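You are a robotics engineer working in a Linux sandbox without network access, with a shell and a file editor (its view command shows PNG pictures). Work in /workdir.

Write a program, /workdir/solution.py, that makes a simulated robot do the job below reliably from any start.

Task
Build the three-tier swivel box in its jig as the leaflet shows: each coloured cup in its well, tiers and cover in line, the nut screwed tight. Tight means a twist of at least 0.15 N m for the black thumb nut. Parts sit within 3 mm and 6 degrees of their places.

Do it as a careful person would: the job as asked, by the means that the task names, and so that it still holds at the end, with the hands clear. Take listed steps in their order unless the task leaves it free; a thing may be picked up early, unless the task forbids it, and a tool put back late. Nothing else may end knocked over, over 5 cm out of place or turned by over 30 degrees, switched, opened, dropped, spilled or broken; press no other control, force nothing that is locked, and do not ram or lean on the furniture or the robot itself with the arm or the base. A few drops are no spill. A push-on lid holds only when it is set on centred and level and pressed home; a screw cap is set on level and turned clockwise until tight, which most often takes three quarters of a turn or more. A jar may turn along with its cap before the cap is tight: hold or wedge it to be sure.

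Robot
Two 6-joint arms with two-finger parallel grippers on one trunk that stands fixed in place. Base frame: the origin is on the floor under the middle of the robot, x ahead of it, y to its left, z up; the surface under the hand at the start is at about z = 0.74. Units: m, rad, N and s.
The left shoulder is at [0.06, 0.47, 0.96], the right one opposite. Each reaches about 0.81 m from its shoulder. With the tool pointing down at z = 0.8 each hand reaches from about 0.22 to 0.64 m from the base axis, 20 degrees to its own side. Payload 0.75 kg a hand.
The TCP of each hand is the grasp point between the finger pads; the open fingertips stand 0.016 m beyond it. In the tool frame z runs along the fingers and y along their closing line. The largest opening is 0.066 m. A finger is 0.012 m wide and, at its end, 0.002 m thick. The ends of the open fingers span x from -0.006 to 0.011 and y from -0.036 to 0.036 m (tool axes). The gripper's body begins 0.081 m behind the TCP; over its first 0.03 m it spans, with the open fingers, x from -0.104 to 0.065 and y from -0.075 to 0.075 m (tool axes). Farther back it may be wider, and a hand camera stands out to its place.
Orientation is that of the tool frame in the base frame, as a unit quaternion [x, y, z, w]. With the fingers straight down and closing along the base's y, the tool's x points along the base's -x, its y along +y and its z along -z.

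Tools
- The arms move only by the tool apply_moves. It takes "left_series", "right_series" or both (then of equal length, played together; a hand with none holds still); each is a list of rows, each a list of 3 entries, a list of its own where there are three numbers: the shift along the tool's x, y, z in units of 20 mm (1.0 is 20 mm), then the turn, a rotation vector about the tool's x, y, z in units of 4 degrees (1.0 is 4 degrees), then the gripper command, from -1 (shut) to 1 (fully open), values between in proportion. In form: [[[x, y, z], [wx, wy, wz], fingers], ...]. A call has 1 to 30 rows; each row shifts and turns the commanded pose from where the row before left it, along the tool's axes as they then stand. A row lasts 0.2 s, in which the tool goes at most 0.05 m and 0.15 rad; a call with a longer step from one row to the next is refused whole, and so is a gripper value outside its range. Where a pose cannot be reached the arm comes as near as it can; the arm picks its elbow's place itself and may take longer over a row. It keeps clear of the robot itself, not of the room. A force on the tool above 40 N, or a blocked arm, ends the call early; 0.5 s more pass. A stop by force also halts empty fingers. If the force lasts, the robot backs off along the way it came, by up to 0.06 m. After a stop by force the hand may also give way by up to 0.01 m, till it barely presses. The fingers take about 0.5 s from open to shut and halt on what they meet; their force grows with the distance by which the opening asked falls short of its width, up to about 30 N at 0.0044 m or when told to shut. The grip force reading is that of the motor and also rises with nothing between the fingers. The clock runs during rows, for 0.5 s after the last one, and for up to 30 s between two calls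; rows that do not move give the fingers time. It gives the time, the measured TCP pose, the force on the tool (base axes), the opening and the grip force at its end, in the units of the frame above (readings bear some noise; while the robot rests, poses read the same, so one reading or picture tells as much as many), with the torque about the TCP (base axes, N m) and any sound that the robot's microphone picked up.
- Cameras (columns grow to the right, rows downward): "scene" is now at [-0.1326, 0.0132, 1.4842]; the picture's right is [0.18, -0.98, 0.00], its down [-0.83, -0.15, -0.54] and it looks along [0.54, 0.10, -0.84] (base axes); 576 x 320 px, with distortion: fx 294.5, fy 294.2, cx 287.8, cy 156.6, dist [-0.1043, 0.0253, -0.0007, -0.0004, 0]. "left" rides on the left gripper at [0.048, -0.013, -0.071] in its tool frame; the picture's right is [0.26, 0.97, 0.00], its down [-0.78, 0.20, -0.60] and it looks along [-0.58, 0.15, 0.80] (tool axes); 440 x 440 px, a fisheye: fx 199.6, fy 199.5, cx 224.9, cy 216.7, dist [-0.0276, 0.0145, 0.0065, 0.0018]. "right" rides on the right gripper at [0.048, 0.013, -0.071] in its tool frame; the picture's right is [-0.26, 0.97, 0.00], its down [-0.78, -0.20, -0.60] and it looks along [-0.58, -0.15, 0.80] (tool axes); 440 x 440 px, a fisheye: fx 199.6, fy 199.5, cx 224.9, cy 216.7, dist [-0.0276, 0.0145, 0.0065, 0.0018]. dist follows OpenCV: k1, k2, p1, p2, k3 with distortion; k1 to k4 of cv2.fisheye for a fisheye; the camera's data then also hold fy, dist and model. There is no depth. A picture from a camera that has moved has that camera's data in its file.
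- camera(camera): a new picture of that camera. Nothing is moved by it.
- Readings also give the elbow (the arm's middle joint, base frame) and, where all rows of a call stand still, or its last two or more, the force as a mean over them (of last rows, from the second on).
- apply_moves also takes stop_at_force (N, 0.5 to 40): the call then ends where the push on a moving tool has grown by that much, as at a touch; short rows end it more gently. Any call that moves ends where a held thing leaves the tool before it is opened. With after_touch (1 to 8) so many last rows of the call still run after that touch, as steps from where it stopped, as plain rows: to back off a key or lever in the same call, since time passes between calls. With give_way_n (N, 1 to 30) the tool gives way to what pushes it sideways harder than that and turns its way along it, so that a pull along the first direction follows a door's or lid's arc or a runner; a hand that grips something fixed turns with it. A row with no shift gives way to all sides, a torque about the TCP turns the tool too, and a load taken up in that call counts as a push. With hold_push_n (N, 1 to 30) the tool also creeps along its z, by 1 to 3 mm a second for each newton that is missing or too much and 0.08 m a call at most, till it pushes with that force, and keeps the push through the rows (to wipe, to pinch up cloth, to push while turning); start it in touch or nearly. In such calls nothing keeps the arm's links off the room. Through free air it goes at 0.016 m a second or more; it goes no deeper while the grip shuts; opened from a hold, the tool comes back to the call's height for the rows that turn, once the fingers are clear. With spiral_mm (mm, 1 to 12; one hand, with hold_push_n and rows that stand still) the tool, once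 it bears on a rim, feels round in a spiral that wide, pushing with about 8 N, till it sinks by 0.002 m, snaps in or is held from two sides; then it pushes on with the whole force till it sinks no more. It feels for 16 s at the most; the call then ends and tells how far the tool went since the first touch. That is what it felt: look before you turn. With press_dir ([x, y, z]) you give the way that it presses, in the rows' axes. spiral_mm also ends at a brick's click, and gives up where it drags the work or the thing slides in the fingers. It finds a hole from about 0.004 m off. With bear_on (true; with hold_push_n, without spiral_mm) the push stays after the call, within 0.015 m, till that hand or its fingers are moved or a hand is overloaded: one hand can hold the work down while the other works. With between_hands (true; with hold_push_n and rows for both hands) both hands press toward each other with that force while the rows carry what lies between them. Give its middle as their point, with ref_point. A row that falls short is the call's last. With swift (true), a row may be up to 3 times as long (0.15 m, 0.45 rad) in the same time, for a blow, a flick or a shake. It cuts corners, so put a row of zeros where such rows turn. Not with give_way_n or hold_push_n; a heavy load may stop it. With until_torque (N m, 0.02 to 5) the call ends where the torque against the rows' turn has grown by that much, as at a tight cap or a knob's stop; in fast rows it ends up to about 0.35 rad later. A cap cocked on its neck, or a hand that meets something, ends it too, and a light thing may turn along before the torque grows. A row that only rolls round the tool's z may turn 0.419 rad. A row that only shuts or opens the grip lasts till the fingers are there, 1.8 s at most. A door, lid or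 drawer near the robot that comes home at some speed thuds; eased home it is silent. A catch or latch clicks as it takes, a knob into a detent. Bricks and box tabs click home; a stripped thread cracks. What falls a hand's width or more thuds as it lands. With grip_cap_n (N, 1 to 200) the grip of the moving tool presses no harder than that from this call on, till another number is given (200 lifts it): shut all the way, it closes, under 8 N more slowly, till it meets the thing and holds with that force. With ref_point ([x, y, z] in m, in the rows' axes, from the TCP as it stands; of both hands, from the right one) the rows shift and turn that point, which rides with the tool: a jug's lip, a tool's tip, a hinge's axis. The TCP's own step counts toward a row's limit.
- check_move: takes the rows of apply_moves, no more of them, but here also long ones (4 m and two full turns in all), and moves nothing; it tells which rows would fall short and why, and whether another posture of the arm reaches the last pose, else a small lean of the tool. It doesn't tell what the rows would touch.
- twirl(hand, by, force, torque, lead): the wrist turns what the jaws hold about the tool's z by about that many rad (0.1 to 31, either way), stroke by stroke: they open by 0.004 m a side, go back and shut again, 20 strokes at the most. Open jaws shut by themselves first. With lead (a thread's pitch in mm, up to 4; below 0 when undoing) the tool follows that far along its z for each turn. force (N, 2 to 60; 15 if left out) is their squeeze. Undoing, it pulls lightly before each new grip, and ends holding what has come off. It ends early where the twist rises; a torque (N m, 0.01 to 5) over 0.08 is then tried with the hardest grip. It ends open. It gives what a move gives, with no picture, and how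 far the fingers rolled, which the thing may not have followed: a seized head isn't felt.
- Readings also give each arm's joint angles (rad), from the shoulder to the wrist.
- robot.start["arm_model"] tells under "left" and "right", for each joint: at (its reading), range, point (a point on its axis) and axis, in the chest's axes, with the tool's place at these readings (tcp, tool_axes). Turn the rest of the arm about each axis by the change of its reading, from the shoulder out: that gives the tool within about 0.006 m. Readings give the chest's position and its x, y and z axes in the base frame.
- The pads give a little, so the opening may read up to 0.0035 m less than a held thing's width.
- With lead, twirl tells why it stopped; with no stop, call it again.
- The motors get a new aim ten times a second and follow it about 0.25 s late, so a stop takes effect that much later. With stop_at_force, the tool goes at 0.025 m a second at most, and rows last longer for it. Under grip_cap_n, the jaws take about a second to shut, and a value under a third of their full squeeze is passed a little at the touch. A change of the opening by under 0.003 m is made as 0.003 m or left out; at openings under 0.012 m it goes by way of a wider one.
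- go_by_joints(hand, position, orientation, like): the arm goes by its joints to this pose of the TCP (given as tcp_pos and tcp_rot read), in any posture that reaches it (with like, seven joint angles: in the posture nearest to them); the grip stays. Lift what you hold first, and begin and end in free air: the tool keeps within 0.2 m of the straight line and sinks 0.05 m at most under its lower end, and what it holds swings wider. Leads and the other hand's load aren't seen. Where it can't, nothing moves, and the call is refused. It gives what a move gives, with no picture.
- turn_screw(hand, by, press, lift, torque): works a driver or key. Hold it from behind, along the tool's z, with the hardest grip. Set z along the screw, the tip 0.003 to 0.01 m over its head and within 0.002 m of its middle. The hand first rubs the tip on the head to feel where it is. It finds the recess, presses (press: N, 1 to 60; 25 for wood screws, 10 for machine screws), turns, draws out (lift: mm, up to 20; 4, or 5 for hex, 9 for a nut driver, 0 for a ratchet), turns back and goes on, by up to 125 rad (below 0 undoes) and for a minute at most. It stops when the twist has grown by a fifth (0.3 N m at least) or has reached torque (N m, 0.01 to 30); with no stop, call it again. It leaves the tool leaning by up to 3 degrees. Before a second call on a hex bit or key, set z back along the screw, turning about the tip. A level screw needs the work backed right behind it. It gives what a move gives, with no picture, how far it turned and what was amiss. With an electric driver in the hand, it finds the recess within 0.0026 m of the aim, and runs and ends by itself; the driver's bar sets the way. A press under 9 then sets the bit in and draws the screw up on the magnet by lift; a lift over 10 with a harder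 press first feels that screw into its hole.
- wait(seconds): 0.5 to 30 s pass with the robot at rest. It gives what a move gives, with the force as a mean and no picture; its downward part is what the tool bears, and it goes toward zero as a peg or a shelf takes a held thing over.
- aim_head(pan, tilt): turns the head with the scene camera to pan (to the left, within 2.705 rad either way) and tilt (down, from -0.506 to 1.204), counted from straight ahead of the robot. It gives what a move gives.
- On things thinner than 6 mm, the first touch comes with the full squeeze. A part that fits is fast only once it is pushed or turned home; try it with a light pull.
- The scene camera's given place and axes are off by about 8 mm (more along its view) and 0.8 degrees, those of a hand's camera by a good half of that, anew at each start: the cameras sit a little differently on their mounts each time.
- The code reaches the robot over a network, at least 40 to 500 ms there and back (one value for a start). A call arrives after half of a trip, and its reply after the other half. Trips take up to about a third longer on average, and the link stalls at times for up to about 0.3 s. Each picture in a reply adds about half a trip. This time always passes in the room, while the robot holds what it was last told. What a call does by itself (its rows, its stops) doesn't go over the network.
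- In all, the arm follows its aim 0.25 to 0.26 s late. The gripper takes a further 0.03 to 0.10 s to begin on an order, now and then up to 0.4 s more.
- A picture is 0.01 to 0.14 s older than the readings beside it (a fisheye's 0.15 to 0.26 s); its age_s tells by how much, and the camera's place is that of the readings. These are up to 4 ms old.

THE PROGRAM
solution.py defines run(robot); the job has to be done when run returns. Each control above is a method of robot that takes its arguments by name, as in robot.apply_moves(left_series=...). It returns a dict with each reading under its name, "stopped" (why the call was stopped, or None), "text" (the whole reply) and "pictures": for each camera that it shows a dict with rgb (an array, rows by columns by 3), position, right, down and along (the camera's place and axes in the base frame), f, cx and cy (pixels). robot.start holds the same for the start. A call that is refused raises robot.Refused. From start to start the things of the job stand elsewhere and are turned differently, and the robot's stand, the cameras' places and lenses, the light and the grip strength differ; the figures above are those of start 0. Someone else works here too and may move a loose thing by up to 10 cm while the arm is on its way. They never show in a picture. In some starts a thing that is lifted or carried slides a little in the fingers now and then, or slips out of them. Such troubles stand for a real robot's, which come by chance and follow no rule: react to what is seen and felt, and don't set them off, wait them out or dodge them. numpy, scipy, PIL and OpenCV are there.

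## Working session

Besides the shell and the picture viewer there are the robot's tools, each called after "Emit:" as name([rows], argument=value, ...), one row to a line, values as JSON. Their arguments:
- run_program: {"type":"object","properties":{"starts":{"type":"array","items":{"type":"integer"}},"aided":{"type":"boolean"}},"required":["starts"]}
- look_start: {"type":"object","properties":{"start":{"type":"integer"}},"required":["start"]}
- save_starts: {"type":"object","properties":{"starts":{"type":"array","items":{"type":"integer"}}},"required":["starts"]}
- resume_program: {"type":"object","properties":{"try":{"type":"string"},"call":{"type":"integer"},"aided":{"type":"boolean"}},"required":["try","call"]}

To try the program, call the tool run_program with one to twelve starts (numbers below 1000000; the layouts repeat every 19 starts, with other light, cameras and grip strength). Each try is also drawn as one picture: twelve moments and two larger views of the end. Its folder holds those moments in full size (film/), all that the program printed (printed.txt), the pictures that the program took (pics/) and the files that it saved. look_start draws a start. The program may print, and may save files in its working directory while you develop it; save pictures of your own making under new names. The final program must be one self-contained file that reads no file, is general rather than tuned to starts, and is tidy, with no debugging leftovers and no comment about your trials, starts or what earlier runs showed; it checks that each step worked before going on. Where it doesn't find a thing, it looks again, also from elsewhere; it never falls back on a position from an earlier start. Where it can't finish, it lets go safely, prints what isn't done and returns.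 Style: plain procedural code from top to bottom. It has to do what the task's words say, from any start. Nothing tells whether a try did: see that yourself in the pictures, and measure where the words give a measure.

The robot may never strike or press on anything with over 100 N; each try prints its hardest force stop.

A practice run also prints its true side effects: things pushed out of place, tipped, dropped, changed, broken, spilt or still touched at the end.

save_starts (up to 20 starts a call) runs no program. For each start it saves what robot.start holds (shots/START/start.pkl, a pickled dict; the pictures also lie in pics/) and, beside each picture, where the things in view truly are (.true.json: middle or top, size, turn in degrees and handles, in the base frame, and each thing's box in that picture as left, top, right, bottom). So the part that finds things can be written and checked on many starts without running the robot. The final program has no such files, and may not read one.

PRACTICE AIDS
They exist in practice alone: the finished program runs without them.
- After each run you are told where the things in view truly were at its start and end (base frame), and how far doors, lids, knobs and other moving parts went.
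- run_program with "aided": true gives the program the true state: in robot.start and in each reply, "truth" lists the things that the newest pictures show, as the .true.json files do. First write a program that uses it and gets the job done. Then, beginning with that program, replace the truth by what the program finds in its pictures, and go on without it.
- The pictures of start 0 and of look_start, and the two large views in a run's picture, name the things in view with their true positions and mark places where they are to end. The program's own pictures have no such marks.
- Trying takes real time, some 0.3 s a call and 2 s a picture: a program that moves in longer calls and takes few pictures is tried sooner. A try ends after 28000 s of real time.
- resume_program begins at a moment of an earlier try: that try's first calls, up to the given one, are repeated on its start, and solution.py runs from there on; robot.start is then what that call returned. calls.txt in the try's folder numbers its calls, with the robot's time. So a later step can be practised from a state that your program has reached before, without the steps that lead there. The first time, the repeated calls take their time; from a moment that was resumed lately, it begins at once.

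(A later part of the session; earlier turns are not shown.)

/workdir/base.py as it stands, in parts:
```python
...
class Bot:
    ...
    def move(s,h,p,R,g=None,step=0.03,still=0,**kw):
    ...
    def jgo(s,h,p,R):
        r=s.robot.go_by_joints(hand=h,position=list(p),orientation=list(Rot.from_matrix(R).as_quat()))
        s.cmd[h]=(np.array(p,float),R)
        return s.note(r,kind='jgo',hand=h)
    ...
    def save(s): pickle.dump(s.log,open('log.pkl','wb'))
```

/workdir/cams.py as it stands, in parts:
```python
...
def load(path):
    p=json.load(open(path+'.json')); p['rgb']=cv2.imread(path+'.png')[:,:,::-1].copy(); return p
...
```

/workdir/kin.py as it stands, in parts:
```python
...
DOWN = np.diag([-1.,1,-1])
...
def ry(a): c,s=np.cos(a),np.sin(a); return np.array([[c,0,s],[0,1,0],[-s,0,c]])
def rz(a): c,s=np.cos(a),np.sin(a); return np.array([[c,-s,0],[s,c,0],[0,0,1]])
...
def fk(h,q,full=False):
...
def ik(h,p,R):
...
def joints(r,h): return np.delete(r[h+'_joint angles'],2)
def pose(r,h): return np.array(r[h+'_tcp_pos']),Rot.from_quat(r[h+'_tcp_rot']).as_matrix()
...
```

Emit:
run_program(starts=[0,1])

```text
start 0: the program ran to its end; ended at 173 s after 89 calls; force stops 0; side effects: none; picture: runs/004_start0/film.png
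truly, at the start (base frame, m): pale tier middle [0.544, 0.073, 0.751], turned 164.0 degrees; dark tier middle [0.498, -0.336, 0.751], turned -18.0 degrees; swivel cover middle [0.369, -0.339, 0.746], turned -113.0 degrees; little lacquered cup middle [0.593, -0.182, 0.748], turned -72.0 degrees; little lacquered cup middle [0.42, 0.304, 0.748], turned -126.0 degrees; little lacquered cup middle [0.414, -0.169, 0.748], turned -60.0 degrees; little lacquered cup middle [0.492, -0.238, 0.748], turned -30.0 degrees; little lacquered cup middle [0.373, 0.193, 0.748], turned 122.0 degrees; little lacquered cup middle [0.356, -0.072, 0.748], turned 14.0 degrees; brass collar middle [0.408, -0.094, 0.744], turned -38.0 degrees; black thumb nut middle [0.312, -0.178, 0.752], turned 66.0 degrees; bottom tier middle [0.5, -0.07, 0.793], turned -90.0 degrees
truly, at the end (base frame, m): pale tier middle [0.544, 0.073, 0.751], turned 164.0 degrees; dark tier middle [0.498, -0.336, 0.751], turned -18.0 degrees; swivel cover middle [0.369, -0.339, 0.746], turned -113.0 degrees; little lacquered cup middle [0.593, -0.182, 0.748], turned -72.0 degrees; little lacquered cup middle [0.42, 0.304, 0.748], turned -126.0 degrees; little lacquered cup middle [0.414, -0.169, 0.748], turned -60.0 degrees; little lacquered cup middle [0.492, -0.238, 0.748], turned -30.0 degrees; little lacquered cup middle [0.373, 0.193, 0.748], turned 122.0 degrees; little lacquered cup middle [0.356, -0.072, 0.748], turned 14.0 degrees; brass collar middle [0.408, -0.094, 0.744], turned -38.0 degrees; black thumb nut middle [0.312, -0.178, 0.752], turned 66.0 degrees; bottom tier middle [0.5, -0.07, 0.793], turned -90.0 degrees; leaflet middle [0.741, -0.07, 0.873], turned -90.0 degrees; grooved post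 middle [0.55, -0.562, 0.797], turned -90.0 degrees
6314] [2.5, 4.5, -7.0] [0.23, -0.16, 0.02]
 126.1 [0. 0. 0. 0. 0. 0.] [-0.6926 38.3639 -2.3292 -1.2668  2.3549 -2.3066] [14.7, 4.7, -0.1] [-0.14, 0.34, 0.09]
 128.6 [0. 0. 0. 0. 0. 0.] [-7.3046 27.9029  0.3894  0.0442 -4.0666 -6.5189] [10.4, 7.8, -4.6] [0.16, -0.07, -0.02]
 131.1 [0. 0. 0. 0. 0. 0.] [-4.1314  4.4485 11.1657 -0.4945 -2.0258  3.9512] [-14.8, -14.4, -3.0] [0.32, -0.21, -0.08]
 133.2 [0. 0. 0. 0. 0. 0.] [ 0.495  36.921  -6.344  -8.9891  7.0899  5.7629] [12.0, 6.7, -1.5] [-0.16, 0.25, 0.15]
 134.7 [0. 0. 0. 0. 0. 0.] [ -3.3604  29.0342  13.3715   7.2048  -3.3242 -14.3447] [2.3, 2.1, -8.2] [0.2, -0.31, -0.09]
 137.3 [0. 0. 0. 0. 0. 0.] [ -6.0071   1.3469  12.1072   9.7191  -5.0873 -12.1361] [-6.8, -12.5, -0.4] [0.31, 0.02, 0.14]
 140.0 [0. 0. 0. 0. 0. 0.] [-1.8545  3.8226 10.407   2.2862 -0.1019 -7.5377] [-14.3, -5.9, -3.3] [0.15, -0.27, -0.1]
 142.1 [0. 0. 0. 0. 0. 0.] [ 0.6021 39.6994 -4.7433  4.0191  8.987  -7.0166] [14.9, 5.5, -3.0] [-0.14, 0.28, 0.17]
 144.4 [0. 0. 0. 0. 0. 0.] [-7.4408 30.7606 -3.2677  5.7863  1.9154 -9.165 ] [10.9, 7.6, -3.6] [0.27, -0.2, -0.01]
 146.7 [0. 0. 0. 0. 0. 0.] [ -5.083    0.3768   2.6234  13.8148  -2.6244 -12.4455] [-2.3, -5.1, 1.5] [0.29, 0.05, 0.11]
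 149.8 [0. 0. 0. 0. 0. 0.] [ 1.4128  3.1135  8.6441 -3.3162  1.7099 -2.5587] [-11.4, 0.2, -2.4] [-0.09, -0.33, -0.1]
 152.5 [0. 0. 0. 0. 0. 0.] [-1.8844 27.6262 -2.2256 -0.1816  1.3164 -0.2522] [10.0, 5.2, -2.9] [0.24, -0.2, 0.03]
 155.0 [0. 0. 0. 0. 0. 0.] [-6.0385  5.5522  8.9514  6.5972  4.8387 -4.4546] [-9.2, -11.7, 1.1] [0.12, -0.04, -0.01]
 157.3 [0. 0. 0. 0. 0. 0.] [-0.0554 39.7365 -3.4141  0.9044 -5.4484 -1.1331] [10.7, 9.3, -4.4] [0.18, -0.24, -0.03]
 159.4 [0. 0. 0. 0. 0. 0.] [-6.4355  5.3844  7.0605  0.5074 14.313  -1.4307] [-9.2, -9.3, 0.5] [-0.3, 0.24, 0.06]
 162.3 [0. 0. 0. 0. 0. 0.] [  0.1079   5.3761   4.3751  11.2977   6.9829 -13.2953] [-10.8, -4.1, 0.1] [0.15, -0.12, 0.0]
 164.8 [0. 0. 0. 0. 0. 0.] [-6.6633  6.5802  8.9464  3.1161 -1.4721 -1.8541] [-11.9, -8.3, -1.3] [0.11, -0.32, -0.02]
 166.2 [0. 0. 0. 0. 0. 0.] [-0.6978  8.9443  2.3366  4.6873  5.1747 -1.8415] [-10.9, -6.0, -0.7] [0.12, -0.04, -0.07]
 168.5 [0. 0. 0. 0. 0. 0.] [ 0.642  34.5698 -8.1877  0.2231 15.5575 -2.4788] [12.5, 6.3, -0.9] [-0.18, 0.34, 0.07]
 171.0 [0. 0. 0. 0. 0. 0.] [-3.5663  2.0552 12.9952  5.6896 -5.4004 -3.9219] [-5.8, -12.2, -2.4] [0.32, -0.07, 0.07]
 173.1 [0. 0. 0. 0. 0. 0.] [ 3.6767  3.6216  9.9021  4.2595 -1.1269 -8.4845] [-9.2, -9.7, -1.9] [0.31, -0.12, 0.11]

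start 1: the program ran to its end; ended at 173 s after 89 calls; force stops 0; side effects: none; picture: runs/004_start1/film.png
truly, at the start (base frame, m): pale tier middle [0.555, 0.292, 0.751], turned -112.0 degrees; dark tier middle [0.505, -0.261, 0.751], turned -76.0 degrees; swivel cover middle [0.344, -0.334, 0.746], turned -8.0 degrees; little lacquered cup middle [0.356, -0.002, 0.748], turned -107.0 degrees; little lacquered cup middle [0.308, 0.286, 0.748], turned -23.0 degrees; little lacquered cup middle [0.254, -0.109, 0.748], turned -98.0 degrees; little lacquered cup middle [0.259, -0.046, 0.748], turned 6.0 degrees; little lacquered cup middle [0.539, 0.114, 0.748], turned -115.0 degrees; little lacquered cup middle [0.354, 0.086, 0.748], turned -98.0 degrees; brass collar middle [0.468, -0.147, 0.744], turned -6.0 degrees; black thumb nut middle [0.341, -0.149, 0.752], turned 163.0 degrees; bottom tier middle [0.45, -0.02, 0.793], turned -90.0 degrees
truly, at the end (base frame, m): pale tier middle [0.555, 0.292, 0.751], turned -112.0 degrees; dark tier middle [0.505, -0.261, 0.751], turned -76.0 degrees; swivel cover middle [0.344, -0.334, 0.746], turned -8.0 degrees; little lacquered cup middle [0.356, -0.002, 0.748], turned -107.0 degrees; little lacquered cup middle [0.308, 0.286, 0.748], turned -23.0 degrees; little lacquered cup middle [0.254, -0.109, 0.748], turned -98.0 degrees; little lacquered cup middle [0.259, -0.046, 0.748], turned 6.0 degrees; little lacquered cup middle [0.539, 0.114, 0.748], turned -115.0 degrees; little lacquered cup middle [0.354, 0.086, 0.748], turned -98.0 degrees; brass collar middle [0.468, -0.147, 0.744], turned -6.0 degrees; black thumb nut middle [0.341, -0.149, 0.752], turned 163.0 degrees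; bottom tier middle [0.45, -0.02, 0.793], turned -90.0 degrees; leaflet middle [0.69, -0.004, 0.873], turned -90.0 degrees; grooved post middle [0.5, -0.512, 0.797], turned -90.0 degrees; grooved post middle [0.5, -0.578, 0.797], turned 0.0 degrees
9, 9.0, -4.1] [0.16, -0.08, 0.02]
 125.8 [0. 0. 0. 0. 0. 0.] [-2.6926 39.3639 -2.3292  3.7332  2.3549 -6.3066] [15.9, 4.4, 0.5] [-0.09, 0.36, 0.08]
 128.3 [0. 0. 0. 0. 0. 0.] [-5.3046 27.9029 -4.6106  1.0442 -2.0666 -3.5189] [12.5, 8.8, -3.5] [0.24, -0.24, 0.01]
 130.8 [0. 0. 0. 0. 0. 0.] [-4.1314  5.4485 12.1657 -0.4945 -2.0258  0.9512] [-16.9, -15.8, -3.1] [0.25, -0.43, -0.04]
 132.9 [0. 0. 0. 0. 0. 0.] [ 0.495  34.921  -7.344  -6.9891  9.0899  3.7629] [14.7, 8.3, -1.4] [-0.19, 0.4, 0.21]
 134.4 [0. 0. 0. 0. 0. 0.] [-1.3604 31.0342 12.3715  1.2048 -0.3242 -8.3447] [-1.2, 1.5, -10.1] [0.23, -0.4, -0.09]
 137.1 [0. 0. 0. 0. 0. 0.] [-2.0071  5.3469 14.1072  2.7191 -3.0873 -4.1361] [-7.9, -15.7, -1.1] [0.42, -0.02, 0.2]
 139.8 [0. 0. 0. 0. 0. 0.] [ 0.1455  3.8226 12.407   1.2862 -3.1019 -6.5377] [-16.5, -8.4, -3.6] [0.15, -0.34, -0.14]
 141.9 [0. 0. 0. 0. 0. 0.] [ -1.3979  42.6994  -4.7433   4.0191   3.987  -13.0166] [17.6, 6.0, -2.9] [-0.07, 0.47, 0.09]
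 144.2 [0. 0. 0. 0. 0. 0.] [ -7.4408  30.7606  -3.2677   7.7863  -1.0846 -14.165 ] [12.8, 8.2, -1.3] [0.38, -0.37, 0.01]
 146.4 [0. 0. 0. 0. 0. 0.] [ -5.083    0.3768  -0.3766  11.8148  -0.6244 -10.4455] [0.1, -2.7, 3.4] [0.18, -0.01, 0.04]
 149.5 [0. 0. 0. 0. 0. 0.] [ 0.4128  2.1135 11.6441 -3.3162 -1.2901  4.4413] [-14.9, -1.4, -4.4] [-0.08, -0.45, -0.14]
 152.2 [0. 0. 0. 0. 0. 0.] [-1.8844 30.6262 -5.2256 -0.1816 -1.6836 -5.2522] [12.6, 5.1, -1.1] [0.32, -0.28, 0.05]
 154.7 [0. 0. 0. 0. 0. 0.] [-3.0385  5.5522 15.9514 -0.4028  0.8387  2.5454] [-9.5, -11.8, 1.3] [-0.29, 0.38, -0.12]
 157.0 [0. 0. 0. 0. 0. 0.] [-1.0554 34.7365 -5.4141  0.9044 -2.4484 -1.1331] [11.9, 10.5, -4.1] [0.29, -0.25, 0.04]
 159.1 [0. 0. 0. 0. 0. 0.] [-3.4355  1.3844 14.0605 -1.4926  5.313  -1.4307] [-8.9, -9.6, 0.5] [-0.33, 0.31, 0.08]
 162.0 [0. 0. 0. 0. 0. 0.] [ 0.1079  5.3761  4.3751  4.2977  1.9829 -9.2953] [-5.2, -1.4, 3.3] [-0.01, 0.08, -0.02]
 164.5 [0. 0. 0. 0. 0. 0.] [-6.6633  1.5802 12.9464  2.1161 -1.4721  1.1459] [-13.8, -9.1, -2.6] [0.17, -0.43, 0.0]
 166.0 [0. 0. 0. 0. 0. 0.] [ 3.3022  5.9443 10.3366  0.6873  0.1747  3.1585] [-16.4, -8.9, -3.1] [0.28, -0.35, -0.07]
 168.3 [0. 0. 0. 0. 0. 0.] [  2.642   38.5698 -12.1877  -6.7769  15.5575   4.5212] [13.9, 6.3, 0.8] [-0.21, 0.43, 0.16]
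 170.8 [0. 0. 0. 0. 0. 0.] [ -4.5663   2.0552  10.9952   8.6896  -1.4004 -10.9219] [-7.8, -14.3, -2.9] [0.42, -0.13, 0.11]
 172.8 [0. 0. 0. 0. 0. 0.] [-0.3233  4.6216 11.9021  4.2595 -5.1269 -5.4845] [-10.3, -10.8, -3.6] [0.41, -0.2, 0.18]
```

```bash
cd /workdir; ls runs; cat runs/004_start0/printed.txt
```

```text
002_start1
003_start0
004_start0
004_start1
t: 6.2
left_tcp_pos: [0.3012, 0.3993, 1.0487]
left_tcp_rot: [0.001, 1.0, -0.004, -0.007]
left_wrist_force: [10.2, -4.5, 3.9]
left_ft_torque: [0.21, 0.24, 0.04]
left_gripper_width: 0.066
left_grip_force: 0.1
left_joint angles: [0.274, -0.347, 0.0, 1.965, 0.012, 1.536, 0.272]
left_elbow: [0.0159, 0.483, 1.262]
right_tcp_pos: [0.4654, -0.1229, 0.9135]
right_tcp_rot: [-0.34, 0.93, 0.049, 0.131]
right_wrist_force: [-12.8, -9.9, 0.0]
right_ft_torque: [-0.31, 0.22, 0.03]
right_gripper_width: 0.066
right_grip_force: 0.1
right_joint angles: [0.709, 0.485, 0.0, 1.398, 0.0, 0.977, 0.005]
right_elbow: [0.2061, -0.3452, 1.1982]
chest position: [0.0001, 0.0002, 0.9599]
chest axes: [[1.0, 0.0, 0.0], [0.0, 1.0, 0.0], [0.0, 0.0, 1.0]]
head pan, tilt: [0.176, 0.997]
   6.2 [0. 0. 0. 0. 0. 0.] [ 1.5727  0.3304 18.6458  2.6472 -0.5783 -3.5754] [-12.8, -9.9, 0.0] [-0.31, 0.22, 0.03]
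   7.9 [0. 0. 0. 0. 0. 0.] [ 1.5727  5.3304 11.6458  2.6472 -0.5783 -3.5754] [-12.1, -9.5, -1.3] [0.08, -0.03, -0.05]
   9.6 [0. 0. 0. 0. 0. 0.] [ 1.5727  7.3304  9.6458  2.6472 -0.5783 -3.5754] [-10.3, -8.6, 0.5] [0.05, 0.0, -0.03]
  11.2 [0. 0. 0. 0. 0. 0.] [ 1.5727  7.3304  9.6458  2.6472 -0.5783 -3.5754] [-9.2, -7.2, 0.2] [0.03, 0.04, -0.02]
  12.5 [ 8.  8. -8.  8.  8.  8.] [ 6.5727 14.3304  2.6458  2.6472  6.4217  3.4246] [-12.6, -11.7, -0.6] [0.15, -0.35, 0.07]
  13.9 [ 16.  16. -16.  16.  16.  16.] [13.5727 19.3304 -0.3542 11.6472 12.4217 15.4246] [-11.7, -10.8, -1.5] [0.08, -0.26, 0.03]
  15.3 [ 24.  24. -24.  24.  24.  24.] [ 20.5727  30.3304 -14.3542  23.6472  24.4217  22.4246] [-10.3, -9.0, 0.2] [-0.09, -0.05, 0.03]
  16.6 [ 32.  32. -32.  32.  32.  32.] [ 30.5727  42.3304 -26.3542  26.6472  36.4217  31.4246] [-13.1, -13.4, -1.0] [0.11, -0.31, 0.03]
  17.9 [ 40.  40. -40.  40.  40.  40.] [ 36.5727  47.3304 -32.3542  40.6472  41.4217  33.4246] [-12.9, -12.1, -1.9] [0.16, -0.3, 0.02]
  19.2 [ 48.  48. -48.  48.  48.  48.] [ 42.5727  54.3304 -40.3542  49.6472  50.4217  40.4246] [-13.6, -13.0, 0.0] [0.23, -0.18, -0.02]
  20.5 [ 40.  40. -40.  40.  40.  40.] [ 41.5727  54.3304 -40.3542  46.6472  47.4217  38.4246] [3.9, 4.7, 3.7] [-0.2, 0.31, -0.04]
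  21.7 [ 32.  32. -32.  32.  32.  32.] [ 34.5727  56.3304 -33.3542  33.6472  41.4217  33.4246] [7.2, 8.0, 2.4] [-0.15, 0.32, -0.04]
  23.1 [ 24.  24. -24.  24.  24.  24.] [ 25.5727  56.3304 -32.3542  25.6472  36.4217  28.4246] [7.9, 7.4, 0.7] [-0.13, 0.27, -0.03]
  24.3 [ 16.  16. -16.  16.  16.  16.] [ 18.5727  54.3304 -21.3542  14.6472  26.4217  15.4246] [11.6, 10.9, -1.6] [-0.11, 0.27, -0.06]
  25.6 [ 8.  8. -8.  8.  8.  8.] [  9.5727  54.3304 -19.3542  11.6472  24.4217   7.4246] [13.6, 12.3, -1.1] [-0.17, 0.3, -0.07]
  26.9 [0. 0. 0. 0. 0. 0.] [ 1.5727 47.3304 -2.3542  4.6472  6.4217  0.4246] [11.4, 12.0, -2.5] [-0.14, 0.19, -0.01]
  28.2 [-8. -8.  8. -8. -8. -8.] [-5.4273 42.3304 -0.3542 -4.3528  3.4217 -3.5754] [14.2, 12.6, -2.8] [-0.07, 0.24, -0.07]
  29.4 [-16. -16.  16. -16. -16. -16.] [-12.4273  32.3304  15.6458 -14.3528  -8.5783 -18.5754] [16.2, 13.4, -1.9] [-0.14, 0.33, -0.07]
  30.7 [-24. -24.  24. -24. -24. -24.] [-21.4273  26.3304  16.6458 -20.3528 -10.5783 -24.5754] [13.3, 12.0, -2.6] [-0.03, 0.23, -0.06]
  32.0 [-32. -32.  32. -32. -32. -32.] [-28.4273  14.3304  28.6458 -32.3528 -22.5783 -27.5754] [12.1, 11.1, -1.9] [-0.08, 0.25, -0.04]
  33.3 [-40. -40.  40. -40. -40. -40.] [-37.4273   7.3304  34.6458 -37.3528 -26.5783 -34.5754] [13.8, 11.5, -1.4] [-0.14, 0.29, -0.08]
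  34.6 [-48. -48.  48. -48. -48. -48.] [-46.4273  -4.6696  48.6458 -44.3528 -42.5783 -50.5754] [15.4, 13.4, -0.5] [-0.16, 0.33, -0.07]
  35.9 [-40. -40.  40. -40. -40. -40.] [-42.4273  -4.6696  48.6458 -41.3528 -42.5783 -48.5754] [3.5, 1.2, -4.7] [0.13, -0.32, 0.1]
  37.2 [-32. -32.  32. -32. -32. -32.] [-32.4273  -4.6696  44.6458 -37.3528 -35.5783 -29.5754] [-3.7, -3.3, -3.6] [0.06, -0.2, 0.04]
  38.5 [-24. -24.  24. -24. -24. -24.] [-26.4273  -4.6696  37.6458 -25.3528 -26.5783 -29.5754] [-6.2, -6.0, -3.3] [0.1, -0.24, 0.08]
  39.7 [-16. -16.  16. -16. -16. -16.] [-18.4273  -4.6696  30.6458 -21.3528 -19.5783 -22.5754] [-9.1, -8.5, -2.9] [0.09, -0.26, 0.08]
  41.0 [-8. -8.  8. -8. -8. -8.] [ -9.4273  -4.6696  21.6458 -11.3528 -12.5783  -5.5754] [-10.8, -10.0, -0.8] [0.08, -0.24, 0.01]
  42.3 [0. 0. 0. 0. 0. 0.] [-0.4273  7.3304 11.6458  0.6472 -0.5783  0.4246] [-11.2, -9.2, -0.9] [0.04, -0.19, 0.0]
  43.6 [ 8.  8. -8.  8.  8.  8.] [ 8.5727 14.3304  2.6458  0.6472  8.4217  8.4246] [-13.6, -13.3, -2.0] [0.18, -0.3, 0.03]
  44.9 [ 16.  16. -16.  16.  16.  16.] [13.5727 21.3304 -4.3542 12.6472 15.4217 10.4246] [-13.4, -12.8, -2.1] [0.14, -0.34, 0.06]
  46.1 [ 24.  24. -24.  24.  24.  24.] [ 20.5727  28.3304 -11.3542  23.6472  20.4217  17.4246] [-9.8, -9.5, 0.2] [0.29, -0.22, 0.01]
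  47.4 [ 32.  32. -32.  32.  32.  32.] [ 29.5727  40.3304 -23.3542  26.6472  33.4217  28.4246] [-12.9, -11.8, -1.3] [0.13, -0.31, 0.05]
  48.7 [ 40.  40. -40.  40.  40.  40.] [ 36.5727  46.3304 -26.3542  39.6472  38.4217  29.4246] [-13.3, -12.4, -1.1] [0.14, -0.31, 0.04]
  50.0 [ 48.  48. -48.  48.  48.  48.] [ 42.5727  53.3304 -33.3542  46.6472  43.4217  43.4246] [-12.7, -13.4, -1.0] [0.12, -0.3, 0.06]
  52.8 [ 48.  48. -48.  48.  48.  48.] [ 44.5727  54.3304 -35.3542  46.6472  43.4217  43.4246] [-10.2, -10.4, -0.4] [0.1, -0.2, 0.06]
  55.5 [ 48.  48. -48.  48.  48.  48.] [ 44.5727  54.3304 -37.3542  46.6472  45.4217  43.4246] [-8.5, -7.9, 0.6] [0.04, -0.19, 0.01]
  58.2 [ 48.  48. -48.  48.  48.  48.] [ 44.5727  56.3304 -39.3542  46.6472  45.4217  43.4246] [-7.3, -7.2, -0.5] [0.01, -0.17, 0.04]
  60.8 [0. 0. 0. 0. 0. 0.] [ 3.2848 31.5295 -2.4593  5.693   5.5047 -6.454 ] [12.3, 9.3, -3.0] [-0.18, 0.27, -0.16]
  63.0 [0. 0. 0. 0. 0. 0.] [ 2.3085  5.2857  8.9264 -2.5587 -0.2124  4.0533] [-13.2, -6.5, -2.4] [0.1, -0.36, 0.01]
  65.3 [0. 0. 0. 0. 0. 0.] [ 1.279  33.19   -1.9597  2.7024 -1.4476 -1.9164] [11.3, 5.2, -2.3] [0.23, -0.26, 0.03]
  68.2 [0. 0. 0. 0. 0. 0.] [-0.5217  1.5183 14.7841 -1.1898 -1.0014  1.7681] [-7.8, -11.2, -2.4] [0.18, -0.15, 0.04]
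  70.7 [0. 0. 0. 0. 0. 0.] [ 0.33   22.8508  0.502  -0.6851 -4.1978 -4.6044] [10.7, 7.2, -1.2] [0.04, -0.3, -0.05]
  73.3 [0. 0. 0. 0. 0. 0.] [ -7.128    4.1177  12.4546   5.246   -0.3888 -12.4942] [-9.1, -12.0, -4.0] [0.2, -0.29, 0.01]
  75.6 [0. 0. 0. 0. 0. 0.] [ 2.2892 23.4108 -4.4763 -6.5831  9.0425  3.0839] [7.4, 4.4, 0.5] [-0.21, 0.3, 0.09]
  77.5 [0. 0. 0. 0. 0. 0.] [-3.6905 35.0371 13.0233  0.4451 -4.3832  0.6832] [1.5, 0.7, -8.9] [0.24, -0.23, -0.09]
  79.8 [0. 0. 0. 0. 0. 0.] [ 0.0392  7.0074  5.937   0.1914  3.4175 -4.5094] [-8.4, -4.1, 0.1] [-0.26, 0.27, 0.01]
  81.7 [0. 0. 0. 0. 0. 0.] [ -1.731    1.1092  -1.0659  11.5108   3.2276 -16.5671] [0.0, 0.7, 6.3] [-0.11, 0.34, -0.1]
  83.4 [0. 0. 0. 0. 0. 0.] [ 1.2205  5.4647  6.4839  2.7674  0.9659 -5.6639] [-10.7, -5.0, -2.8] [0.09, -0.34, 0.05]
  85.4 [0. 0. 0. 0. 0. 0.] [ -9.4623  30.8825   0.8515   0.2104  -8.1403 -11.3985] [11.6, 7.9, -1.2] [0.18, -0.29, 0.05]
  87.3 [0. 0. 0. 0. 0. 0.] [ 2.3717 15.095  -1.5327 -9.3608  5.5969  0.7253] [4.6, 4.2, 2.7] [-0.22, 0.31, 0.02]
  89.0 [0. 0. 0. 0. 0. 0.] [ -1.5718   7.2655  11.0486   6.167   -5.6147 -11.2145] [-12.6, -5.5, -4.1] [0.23, -0.32, 0.01]
  91.5 [0. 0. 0. 0. 0. 0.] [-5.5816  6.4298 10.2622  3.3809  4.0703 -7.9339] [-5.9, -6.3, 1.5] [-0.28, 0.27, 0.03]
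  93.4 [0. 0. 0. 0. 0. 0.] [ 0.7513 38.3813 -4.1004 -1.8378 -3.7415 -4.5612] [12.7, 11.1, -1.1] [0.19, -0.29, -0.09]
  95.1 [0. 0. 0. 0. 0. 0.] [ -2.5691   4.425    9.8563   5.592    6.8043 -11.4594] [-12.4, -6.8, -0.2] [-0.17, 0.31, 0.04]
  97.6 [0. 0. 0. 0. 0. 0.] [-4.6373 17.5015 13.9571  6.4211 -7.7996 -5.3647] [-5.4, -6.6, -5.3] [0.32, -0.12, 0.06]
 100.2 [0. 0. 0. 0. 0. 0.] [ 1.4247  5.078  12.2984  0.97    0.4484 -5.4469] [-13.4, -8.0, 1.5] [-0.06, -0.05, 0.04]
 102.9 [0. 0. 0. 0. 0. 0.] [-0.2651 36.9116  3.1659 -1.3282  0.5374 -4.7381] [7.2, 2.7, -5.3] [0.05, -0.22, -0.12]
 104.8 [0. 0. 0. 0. 0. 0.] [-6.3277 35.8075 -2.4681 -0.2659 -2.0386 -9.2267] [13.8, 4.6, -2.2] [0.17, -0.3, -0.05]
 107.9 [0. 0. 0. 0. 0. 0.] [-4.1595  0.4116 13.1805  5.4859 -4.8425 -7.8391] [-9.4, -9.3, -2.2] [0.32, -0.12, 0.09]
 109.7 [0. 0. 0. 0. 0. 0.] [ -3.6216  33.4954  -3.0499   8.3306   3.1091 -13.9555] [13.0, 6.2, 0.0] [-0.14, 0.35, -0.1]
 112.6 [0. 0. 0. 0. 0. 0.] [-4.9456  5.3231  9.1368  1.001  -0.9601 -3.5225] [-12.2, -13.3, -0.8] [0.21, -0.3, -0.01]
 114.7 [0. 0. 0. 0. 0. 0.] [ 0.4625 30.6448 -1.616   1.6248  7.5446 -6.2343] [11.6, 10.0, 1.4] [-0.23, 0.27, 0.0]
 116.8 [0. 0. 0. 0. 0. 0.] [-6.15   -3.0423 22.082   4.5842 -4.5214 -8.4284] [-8.2, -10.9, 0.8] [-0.2, 0.25, -0.09]
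 118.9 [0. 0. 0. 0. 0. 0.] [-1.5554 36.419  11.7678 -2.5415 -3.9566 -5.6155] [0.9, 1.2, -8.3] [0.11, -0.34, 0.0]
 121.0 [0. 0. 0. 0. 0. 0.] [-4.0577  4.5086 12.7984 -0.3464  4.6921 -2.6259] [-9.1, -9.3, 0.5] [-0.21, 0.06, 0.04]
 123.8 [0. 0. 0. 0. 0. 0.] [ 0.6778 38.5144  8.0608 -0.1713 -0.3101 -6.6314] [2.5, 4.5, -7.0] [0.23, -0.16, 0.02]
 126.1 [0. 0. 0. 0. 0. 0.] [-0.6926 38.3639 -2.3292 -1.2668  2.3549 -2.3066] [14.7, 4.7, -0.1] [-0.14, 0.34, 0.09]
 128.6 [0. 0. 0. 0. 0. 0.] [-7.3046 27.9029  0.3894  0.0442 -4.0666 -6.5189] [10.4, 7.8, -4.6] [0.16, -0.07, -0.02]
 131.1 [0. 0. 0. 0. 0. 0.] [-4.1314  4.4485 11.1657 -0.4945 -2.0258  3.9512] [-14.8, -14.4, -3.0] [0.32, -0.21, -0.08]
 133.2 [0. 0. 0. 0. 0. 0.] [ 0.495  36.921  -6.344  -8.9891  7.0899  5.7629] [12.0, 6.7, -1.5] [-0.16, 0.25, 0.15]
 134.7 [0. 0. 0. 0. 0. 0.] [ -3.3604  29.0342  13.3715   7.2048  -3.3242 -14.3447] [2.3, 2.1, -8.2] [0.2, -0.31, -0.09]
 137.3 [0. 0. 0. 0. 0. 0.] [ -6.0071   1.3469  12.1072   9.7191  -5.0873 -12.1361] [-6.8, -12.5, -0.4] [0.31, 0.02, 0.14]
 140.0 [0. 0. 0. 0. 0. 0.] [-1.8545  3.8226 10.407   2.2862 -0.1019 -7.5377] [-14.3, -5.9, -3.3] [0.15, -0.27, -0.1]
 142.1 [0. 0. 0. 0. 0. 0.] [ 0.6021 39.6994 -4.7433  4.0191  8.987  -7.0166] [14.9, 5.5, -3.0] [-0.14, 0.28, 0.17]
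 144.4 [0. 0. 0. 0. 0. 0.] [-7.4408 30.7606 -3.2677  5.7863  1.9154 -9.165 ] [10.9, 7.6, -3.6] [0.27, -0.2, -0.01]
 146.7 [0. 0. 0. 0. 0. 0.] [ -5.083    0.3768   2.6234  13.8148  -2.6244 -12.4455] [-2.3, -5.1, 1.5] [0.29, 0.05, 0.11]
 149.8 [0. 0. 0. 0. 0. 0.] [ 1.4128  3.1135  8.6441 -3.3162  1.7099 -2.5587] [-11.4, 0.2, -2.4] [-0.09, -0.33, -0.1]
 152.5 [0. 0. 0. 0. 0. 0.] [-1.8844 27.6262 -2.2256 -0.1816  1.3164 -0.2522] [10.0, 5.2, -2.9] [0.24, -0.2, 0.03]
 155.0 [0. 0. 0. 0. 0. 0.] [-6.0385  5.5522  8.9514  6.5972  4.8387 -4.4546] [-9.2, -11.7, 1.1] [0.12, -0.04, -0.01]
 157.3 [0. 0. 0. 0. 0. 0.] [-0.0554 39.7365 -3.4141  0.9044 -5.4484 -1.1331] [10.7, 9.3, -4.4] [0.18, -0.24, -0.03]
 159.4 [0. 0. 0. 0. 0. 0.] [-6.4355  5.3844  7.0605  0.5074 14.313  -1.4307] [-9.2, -9.3, 0.5] [-0.3, 0.24, 0.06]
 162.3 [0. 0. 0. 0. 0. 0.] [  0.1079   5.3761   4.3751  11.2977   6.9829 -13.2953] [-10.8, -4.1, 0.1] [0.15, -0.12, 0.0]
 164.8 [0. 0. 0. 0. 0. 0.] [-6.6633  6.5802  8.9464  3.1161 -1.4721 -1.8541] [-11.9, -8.3, -1.3] [0.11, -0.32, -0.02]
 166.2 [0. 0. 0. 0. 0. 0.] [-0.6978  8.9443  2.3366  4.6873  5.1747 -1.8415] [-10.9, -6.0, -0.7] [0.12, -0.04, -0.07]
 168.5 [0. 0. 0. 0. 0. 0.] [ 0.642  34.5698 -8.1877  0.2231 15.5575 -2.4788] [12.5, 6.3, -0.9] [-0.18, 0.34, 0.07]
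 171.0 [0. 0. 0. 0. 0. 0.] [-3.5663  2.0552 12.9952  5.6896 -5.4004 -3.9219] [-5.8, -12.2, -2.4] [0.32, -0.07, 0.07]
 173.1 [0. 0. 0. 0. 0. 0.] [ 3.6767  3.6216  9.9021  4.2595 -1.1269 -8.4845] [-9.2, -9.7, -1.9] [0.31, -0.12, 0.11]
```

```bash
cd /workdir; python3 -c "import matplotlib; print(matplotlib.__version__)"; python3 -c "import numba" ; python3 -c "import torch"; python3 -c "import sklearn"; python3 -c "import mujoco"; pip list 2>/dev/null | head -30; which gcc g++; python3 - <<'E'
from kin import *
import pickle
L=pickle.load(open('/workdir/runs/004_start1/log.pkl','rb'))
h='right'
q0=ik(h,*L[2]['cmd'][h])
for r in L[2:40]:
    qc=ik(h,*r['cmd'][h]); qm=ik(h,*pose(r,h)); p,R,J=fk(h,qm,True)
    tau=J.T@np.r_[r[h+'_wrist_force'],r[h+'_ft_torque']]
    print(np.round((qm-q0)*1000,1),np.round((qm-qc)*1000,1),np.round(tau,2))
E
```

```text
[ 3.3 -1.4 23.4 -2.9 -1.3  5.5] [ 3.3 -1.4 23.4 -2.9 -1.3  5.5] [0.18 1.51 5.64 0.03 3.88 0.02]
[ 3.6  1.1 19.8 -3.9 -2.2  6.3] [ 3.6  1.1 19.8 -3.9 -2.2  6.3] [ 0.52  1.14  5.1   0.08  3.63 -0.01]
[ 3.4  2.4 17.1 -3.8 -0.6  6. ] [ 3.4  2.4 17.1 -3.8 -0.6  6. ] [ 0.21  0.66  4.13 -0.01  3.07 -0.02]
[ 2.8  2.4 17.5 -4.5 -2.9  5.8] [ 2.8  2.4 17.5 -4.5 -2.9  5.8] [ 0.3   0.56  3.63  0.05  2.69 -0.  ]
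[ 3.8 11.5  9.  10.7  4.1  4.5] [-4.2  3.5 17.   2.7 -3.9 -3.5] [-0.48  1.59  5.84 -0.22  3.48  0.01]
[12.4 20.7 -2.8 14.3 15.5 12.3] [-3.6  4.7 13.2 -1.7 -0.5 -3.7] [-0.16  1.55  6.06 -0.13  3.71 -0.02]
[17.4 27.6 -7.8 27.6 19.3 14.1] [-6.6  3.6 16.2  3.6 -4.7 -9.9] [-0.02  1.8   5.94 -0.23  3.53 -0.12]
[ 30.8  36.6 -15.8  26.   28.   26.4] [-1.2  4.6 16.2 -6.  -4.  -5.6] [-0.68  2.18  6.49 -0.38  3.76 -0.07]
[ 38.6  43.5 -21.9  33.1  33.9  42. ] [-1.4  3.5 18.1 -6.9 -6.1  2. ] [-0.6   1.92  6.48 -0.42  3.89 -0.12]
[ 44.1  50.9 -29.5  47.6  41.3  42.3] [-3.9  2.9 18.5 -0.4 -6.7 -5.7] [-0.08  1.51  6.05 -0.2   3.71 -0.06]
[ 40.8  52.3 -33.4  46.   44.7  41.6] [ 0.8 12.3  6.6  6.   4.7  1.6] [-0.13  1.71  4.86 -0.05  2.81  0.05]
[ 35.9  52.5 -30.2  31.7  34.   39.9] [ 3.9 20.5  1.8 -0.3  2.   7.9] [ 0.23 -2.16 -4.26  0.25 -2.11  0.1 ]
[ 23.6  52.9 -28.5  29.9  34.7  20.2] [-0.4 28.9 -4.5  5.9 10.7 -3.8] [ 0.41 -1.41 -4.37  0.17 -2.45  0.  ]
[ 17.8  52.  -13.4  19.8  16.2  16.5] [ 1.8 36.   2.6  3.8  0.2  0.5] [ 0.33 -0.95 -5.46  0.23 -3.45  0.05]
[ 9.5 51.3 -9.9 12.3 14.5 13.5] [ 1.5 43.3 -1.9  4.3  6.5  5.5] [ 0.49  0.01 -4.43  0.27 -3.1   0.08]
[ 3.4 48.2 -4.  -0.8  8.6  0.4] [ 3.4 48.2 -4.  -0.8  8.6  0.4] [ 0.27 -0.54 -6.18  0.18 -4.1   0.07]
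[-5.6 40.1  2.5 -5.8  3.8 -7. ] [ 2.4 48.1 -5.5  2.2 11.8  1. ] [ 0.08 -0.45 -6.31  0.11 -4.23  0.1 ]
[-14.   32.4  13.2 -14.6  -8.6 -13.9] [ 2.  48.4 -2.8  1.4  7.4  2.1] [ 0.05  0.05 -5.48  0.1  -3.79  0.07]
[-21.   22.6  21.9 -21.2 -15.7 -15.9] [ 3.  46.6 -2.1  2.8  8.3  8.1] [ 0.43 -0.51 -6.09  0.19 -3.97  0.08]
[-29.3  15.   28.9 -35.9 -24.9 -28.9] [ 2.7 47.  -3.1 -3.9  7.1  3.1] [ 0.33  0.3  -5.13  0.1  -3.68  0.01]
[-36.1   8.6  34.7 -37.9 -29.4 -36.6] [ 3.9 48.6 -5.3  2.1 10.6  3.4] [ 0.54 -0.31 -5.68  0.22 -3.73  0.07]
[-48.7   1.4  41.8 -39.2 -37.  -47.2] [-0.7 49.4 -6.2  8.8 11.   0.8] [ 0.65 -0.26 -5.85  0.23 -3.85  0.08]
[-42.5  -0.5  44.9 -42.3 -39.9 -39.5] [-2.5 39.5  4.9 -2.3  0.1  0.5] [-0.46  2.34  0.72 -0.29 -0.56 -0.14]
[-32.9  -1.3  44.5 -40.9 -33.3 -30.7] [-0.9 30.7 12.5 -8.9 -1.3  1.3] [-0.21  3.61  4.34 -0.07  1.57 -0.08]
[-29.   -0.3  34.3 -19.4 -24.  -34.5] [ -5.   23.7  10.3   4.6  -0.  -10.5] [-0.45  2.67  4.6  -0.16  2.12 -0.02]
[-21.   -1.4  32.  -14.1 -21.  -18.1] [-5.  14.6 16.   1.9 -5.  -2.1] [-0.13  2.54  5.67 -0.1   2.97 -0.07]
[-11.9   0.1  17.5  -8.7  -6.2 -11.6] [-3.9  8.1  9.5 -0.7  1.8 -3.6] [-0.42  1.82  6.19 -0.2   3.6  -0.05]
[-4.3  4.4 14.6  3.2 -3.6 -9.3] [-4.3  4.4 14.6  3.2 -3.6 -9.3] [ 0.12  1.06  4.77 -0.1   2.89 -0.09]
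[ 5.2 15.6  1.9  2.7 10.1  1.1] [-2.8  7.6  9.9 -5.3  2.1 -6.9] [-0.61  2.05  6.3  -0.28  3.62 -0.06]
[12.  22.7 -3.8 13.7 14.5 16.6] [-4.   6.7 12.2 -2.3 -1.5  0.6] [-0.17  1.92  6.46 -0.22  3.83 -0.09]
[20.5 28.1 -8.1 23.9 19.5 22.7] [-3.5  4.1 15.9 -0.1 -4.5 -1.3] [-0.16  1.95  6.32 -0.12  3.7  -0.04]
[ 30.   37.7 -17.5  26.4  30.6  29.9] [-2.   5.7 14.5 -5.6 -1.4 -2.1] [ 0.15  1.73  5.94 -0.13  3.56 -0.08]
[ 35.8  44.  -23.8  40.3  36.   28. ] [ -4.2   4.   16.2   0.3  -4.  -12. ] [-0.15  2.23  6.41 -0.23  3.73 -0.06]
[ 44.1  53.5 -36.   47.   45.   46.4] [-3.9  5.5 12.  -1.  -3.  -1.6] [-0.3   2.51  6.86 -0.17  3.95  0.02]
[ 44.8  54.5 -38.2  46.8  46.1  47.3] [-3.2  6.5  9.8 -1.2 -1.9 -0.7] [ 0.2   0.09  1.94  0.01  1.35 -0.05]
[ 45.6  54.3 -37.1  46.8  45.3  46.1] [-2.4  6.3 10.9 -1.2 -2.7 -1.9] [-0.45  0.12  1.62 -0.16  1.12  0.01]
[ 45.9  54.5 -36.7  46.8  44.8  46.4] [-2.1  6.5 11.3 -1.2 -3.2 -1.6] [-0.07 -0.48  1.07 -0.06  0.96 -0.02]
[-114.5 -363.7  725.2 -466.2 -395.1  904.5] [ -2.8  32.5   4.1   9.9  -5.  -15.3] [ 1.36  0.46 -4.69 -0.17 -2.48  0.02]Traceback (most recent call last):
  File "<string>", line 1, in <module>
    import matplotlib; print(matplotlib.__version__)
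    ^^^^^^^^^^^^^^^^^
ModuleNotFoundError: No module named 'matplotlib'
Traceback (most recent call last):
  File "<string>", line 1, in <module>
    import numba
ModuleNotFoundError: No module named 'numba'
Traceback (most recent call last):
  File "<string>", line 1, in <module>
    import torch
ModuleNotFoundError: No module named 'torch'
Traceback (most recent call last):
  File "<string>", line 1, in <module>
    import sklearn
ModuleNotFoundError: No module named 'sklearn'
which: no gcc in (/usr/local/sbin:/usr/local/bin:/usr/sbin:/usr/bin:/sbin:/bin)
which: no g++ in (/usr/local/sbin:/usr/local/bin:/usr/sbin:/usr/bin:/sbin:/bin)
```

```bash
cd /workdir; cat > exp.py <<'E'
def run(robot):
    b=Bot(robot); h='right'
    b.move('left',[0.3,0.4,1.05],DOWN)
    p=np.array([0.47,-0.12,0.92]); R=rz(0.7)@ry(-0.3)@DOWN
    b.move(h,p+[-0.05,0,0.03],R)
    r=b.jgo(h,p,R)
    q0=ik(h,p,R); d=np.array([1,1,-1,1,1,1])
    b.move(h,*fk(h,q0-0.04*d),still=2); b.move(h,*fk(h,q0),still=5)
    for k in range(1,30): b.move(h,*fk(h,q0+k*0.001*d))
    for k in range(4): b.move(h,*fk(h,q0+0.029*d))
    for k in range(10,20): b.move(h,*fk(h,q0+k*0.003*d),step=0.0005)
    for k in range(3):
        b.move(h,*fk(h,q0-0.04*d),still=2); b.move(h,*fk(h,q0),step=0.003)
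    for k in range(3):
        b.move(h,*fk(h,q0-0.04*d),still=2); b.move(h,*fk(h,q0),step=0.03)
    b.save()
E
cat kin.py base.py exp.py > solution.py
```

```text
(no output)
```

Emit:
run_program(starts=[1])

```text
start 1: the program ran to its end; ended at 74 s after 60 calls; force stops 0; side effects: none; picture: runs/005_start1/film.png
truly, at the start (base frame, m): pale tier middle [0.555, 0.292, 0.751], turned -112.0 degrees; dark tier middle [0.505, -0.261, 0.751], turned -76.0 degrees; swivel cover middle [0.344, -0.334, 0.746], turned -8.0 degrees; little lacquered cup middle [0.356, -0.002, 0.748], turned -107.0 degrees; little lacquered cup middle [0.308, 0.286, 0.748], turned -23.0 degrees; little lacquered cup middle [0.254, -0.109, 0.748], turned -98.0 degrees; little lacquered cup middle [0.259, -0.046, 0.748], turned 6.0 degrees; little lacquered cup middle [0.539, 0.114, 0.748], turned -115.0 degrees; little lacquered cup middle [0.354, 0.086, 0.748], turned -98.0 degrees; brass collar middle [0.468, -0.147, 0.744], turned -6.0 degrees; black thumb nut middle [0.341, -0.149, 0.752], turned 163.0 degrees; bottom tier middle [0.45, -0.02, 0.793], turned -90.0 degrees
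truly, at the end (base frame, m): pale tier middle [0.555, 0.292, 0.751], turned -112.0 degrees; dark tier middle [0.505, -0.261, 0.751], turned -76.0 degrees; swivel cover middle [0.344, -0.334, 0.746], turned -8.0 degrees; little lacquered cup middle [0.356, -0.002, 0.748], turned -107.0 degrees; little lacquered cup middle [0.308, 0.286, 0.748], turned -23.0 degrees; little lacquered cup middle [0.254, -0.109, 0.748], turned -98.0 degrees; little lacquered cup middle [0.259, -0.046, 0.748], turned 6.0 degrees; little lacquered cup middle [0.539, 0.114, 0.748], turned -115.0 degrees; little lacquered cup middle [0.354, 0.086, 0.748], turned -98.0 degrees; brass collar middle [0.468, -0.147, 0.744], turned -6.0 degrees; black thumb nut middle [0.341, -0.149, 0.752], turned 163.0 degrees; bottom tier middle [0.45, -0.02, 0.793], turned -90.0 degrees; leaflet middle [0.69, -0.004, 0.873], turned -90.0 degrees; grooved post middle [0.5, -0.512, 0.797], turned -90.0 degrees
```

```bash
cd /workdir; python3 - <<'E'
from kin import *
import pickle
L=pickle.load(open('/workdir/runs/005_start1/log.pkl','rb'))
h='right'
q0=ik(h,*L[2]['cmd'][h]); p0=None
for r in L[4:]:
    qc=ik(h,*r['cmd'][h]); qm=joints(r,h)
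    if p0 is None: p0=pose(r,h)[0]; c0=r['cmd'][h][0]; qq=qm
    print(r['t'],round((qc-q0)[0]*1000),np.round((qm-qq)*1000).astype(int),np.round((pose(r,h)[0]-p0)*1000,1),np.round((r['cmd'][h][0]-c0)*1000,1))
E
```

```text
9.0 0 [0 0 0 0 0 0] [0. 0. 0.] [0. 0. 0.]
9.9 1 [ 2  2 -2  0  0  1] [-0.8  1.4 -0.8] [-0.4  0.6 -0.3]
10.8 2 [ 4  4 -4  0  0  3] [-1.1  2.  -0.6] [-0.8  1.1 -0.5]
11.6 3 [ 6  4 -4  0  0  5] [-1.6  2.7 -0.5] [-1.3  1.7 -0.8]
12.5 4 [ 6  7 -7  0  6  7] [-1.8  3.2 -1.2] [-1.7  2.3 -1. ]
13.4 5 [ 7  7 -9  0  6  7] [-2.2  3.8 -1.1] [-2.1  2.8 -1.3]
14.3 6 [ 9  7 -9  0  6  8] [-2.7  4.5 -1.1] [-2.6  3.4 -1.5]
15.2 7 [ 11   9 -11   0   6  10] [-2.8  5.  -1.8] [-3.   3.9 -1.8]
16.1 8 [ 13   9 -11   0   6  12] [-3.5  5.9 -1.6] [-3.4  4.5 -2. ]
17.0 9 [ 13  13 -14   0  11  14] [-3.7  6.3 -2.1] [-3.8  5.1 -2.3]
17.9 10 [ 13  13 -16   9  11  14] [-4.5  7.8 -1.9] [-4.3  5.6 -2.5]
18.8 11 [ 13  13 -16   9  11  14] [-4.4  7.9 -1.8] [-4.7  6.2 -2.8]
19.7 12 [ 14  16 -19   9  13  14] [-4.6  8.1 -3.2] [-5.1  6.8 -3. ]
20.6 13 [ 16  18 -19   9  13  15] [-5.1  8.9 -3. ] [-5.6  7.3 -3.3]
21.4 14 [ 18  18 -21   9  13  19] [-5.9  9.9 -3.1] [-6.   7.9 -3.5]
22.3 15 [ 18  18 -21   9  16  19] [-6.2  9.8 -3.3] [-6.4  8.4 -3.8]
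23.2 16 [ 18  21 -23   9  16  19] [-6.  10.2 -4.2] [-6.9  9.  -4. ]
24.1 17 [ 20  21 -25   9  18  22] [-6.5 11.1 -4.1] [-7.3  9.6 -4.3]
25.0 18 [ 21  21 -25   9  18  22] [-6.5 11.3 -4.1] [-7.8 10.1 -4.5]
25.9 19 [ 21  23 -25   9  18  24] [-7.3 12.  -4.4] [-8.2 10.7 -4.8]
26.8 20 [ 23  23 -26   9  18  26] [-7.5 12.4 -4.5] [-8.6 11.2 -5. ]
27.7 21 [ 27  25 -26   9  18  28] [-8.3 13.7 -5.1] [-9.1 11.8 -5.3]
28.6 22 [ 27  25 -26  23  20  24] [-10.1  15.3  -5.1] [-9.5 12.3 -5.5]
29.4 23 [ 27  25 -28  21  20  24] [-10.   15.3  -5.1] [-10.   12.9  -5.8]
30.3 24 [ 27  25 -28  21  20  24] [-9.9 15.3 -5.1] [-10.4  13.4  -6. ]
31.2 25 [ 28  27 -28  21  20  26] [-10.2  15.7  -5.2] [-10.9  14.   -6.3]
32.1 26 [ 28  27 -28  21  20  28] [-10.5  16.5  -5.3] [-11.3  14.6  -6.5]
33.0 27 [ 28  32 -30  26  27  28] [-12.2  16.1  -7.9] [-11.8  15.1  -6.8]
33.9 28 [ 30  32 -32  26  28  28] [-12.3  16.4  -7.9] [-12.2  15.7  -7. ]
34.8 29 [ 30  32 -32  26  28  28] [-12.4  16.9  -8.1] [-12.7  16.2  -7.3]
35.7 29 [ 30  32 -32  26  28  28] [-12.3  17.1  -8. ] [-12.7  16.2  -7.3]
36.6 29 [ 30  34 -33  26  28  28] [-12.3  17.2  -7.9] [-12.7  16.2  -7.3]
37.5 29 [ 30  34 -33  26  28  28] [-12.3  17.4  -7.9] [-12.7  16.2  -7.3]
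38.4 29 [ 30  34 -33  26  28  28] [-12.2  17.3  -7.8] [-12.7  16.2  -7.3]
39.5 30 [ 34  34 -35  26  28  29] [-12.8  18.6  -8. ] [-13.1  16.8  -7.5]
41.1 33 [ 37  37 -35  26  28  33] [-14.5  20.1  -8.9] [-14.5  18.4  -8.3]
42.8 36 [ 39  42 -40  30  35  40] [-15.8  20.7 -10.6] [-15.8  20.1  -9. ]
44.5 39 [ 42  44 -44  30  35  43] [-16.8  23.2 -10.9] [-17.2  21.7  -9.7]
46.2 42 [ 44  49 -47  37  39  45] [-17.9  24.9 -12.1] [-18.6  23.3 -10.5]
47.9 45 [ 47  51 -51  37  42  49] [-18.9  25.9 -12.2] [-20.   25.  -11.2]
49.6 48 [ 49  56 -56  44  48  50] [-20.   27.7 -13.8] [-21.4  26.6 -12. ]
51.3 51 [ 54  58 -58  44  51  57] [-21.9  29.5 -14.1] [-22.8  28.2 -12.7]
53.0 54 [ 54  60 -60  51  49  57] [-22.9  30.6 -14.3] [-24.3  29.8 -13.4]
54.7 57 [ 58  62 -60  51  51  61] [-24.7  32.2 -15.4] [-25.7  31.4 -14.2]
56.4 -40 [-36   7  22 -33 -35 -40] [ 14.9 -19.2 -10.1] [ 16.1 -23.   10.2]
59.1 0 [ 2  7  0 -9 -3  5] [ 0.2  0.  -3.7] [0. 0. 0.]
60.4 -40 [-36   7  19 -35 -33 -39] [ 15.6 -18.7  -8.4] [ 16.1 -23.   10.2]
63.0 0 [ 0  7  0 -7 -5 -4] [ 0.8  0.1 -3.3] [0. 0. 0.]
64.3 -40 [-38   7  24 -33 -38 -42] [ 15.8 -20.1  -9.9] [ 16.1 -23.   10.2]
67.0 0 [ 0  7  2 -3 -8 -2] [ 0.6  0.2 -3.3] [0. 0. 0.]
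68.3 -40 [-38   7  17 -38 -29 -37] [ 16.4 -19.9  -7.4] [ 16.1 -23.   10.2]
69.2 0 [-1  6  0 -5 -7 -4] [ 1.5 -0.6 -3. ] [0. 0. 0.]
70.5 -40 [-35   7  15 -40 -29 -35] [ 16.3 -19.1  -7.1] [ 16.1 -23.   10.2]
71.4 0 [ -1   7   2  -3 -10  -5] [ 1.5 -0.5 -3.8] [0. 0. 0.]
72.7 -40 [-35   7  15 -42 -31 -33] [ 15.8 -18.2  -7.3] [ 16.1 -23.   10.2]
73.6 0 [ 0  9 -4 -5 -8 -4] [ 1.8  0.6 -3.5] [0. 0. 0.]
```

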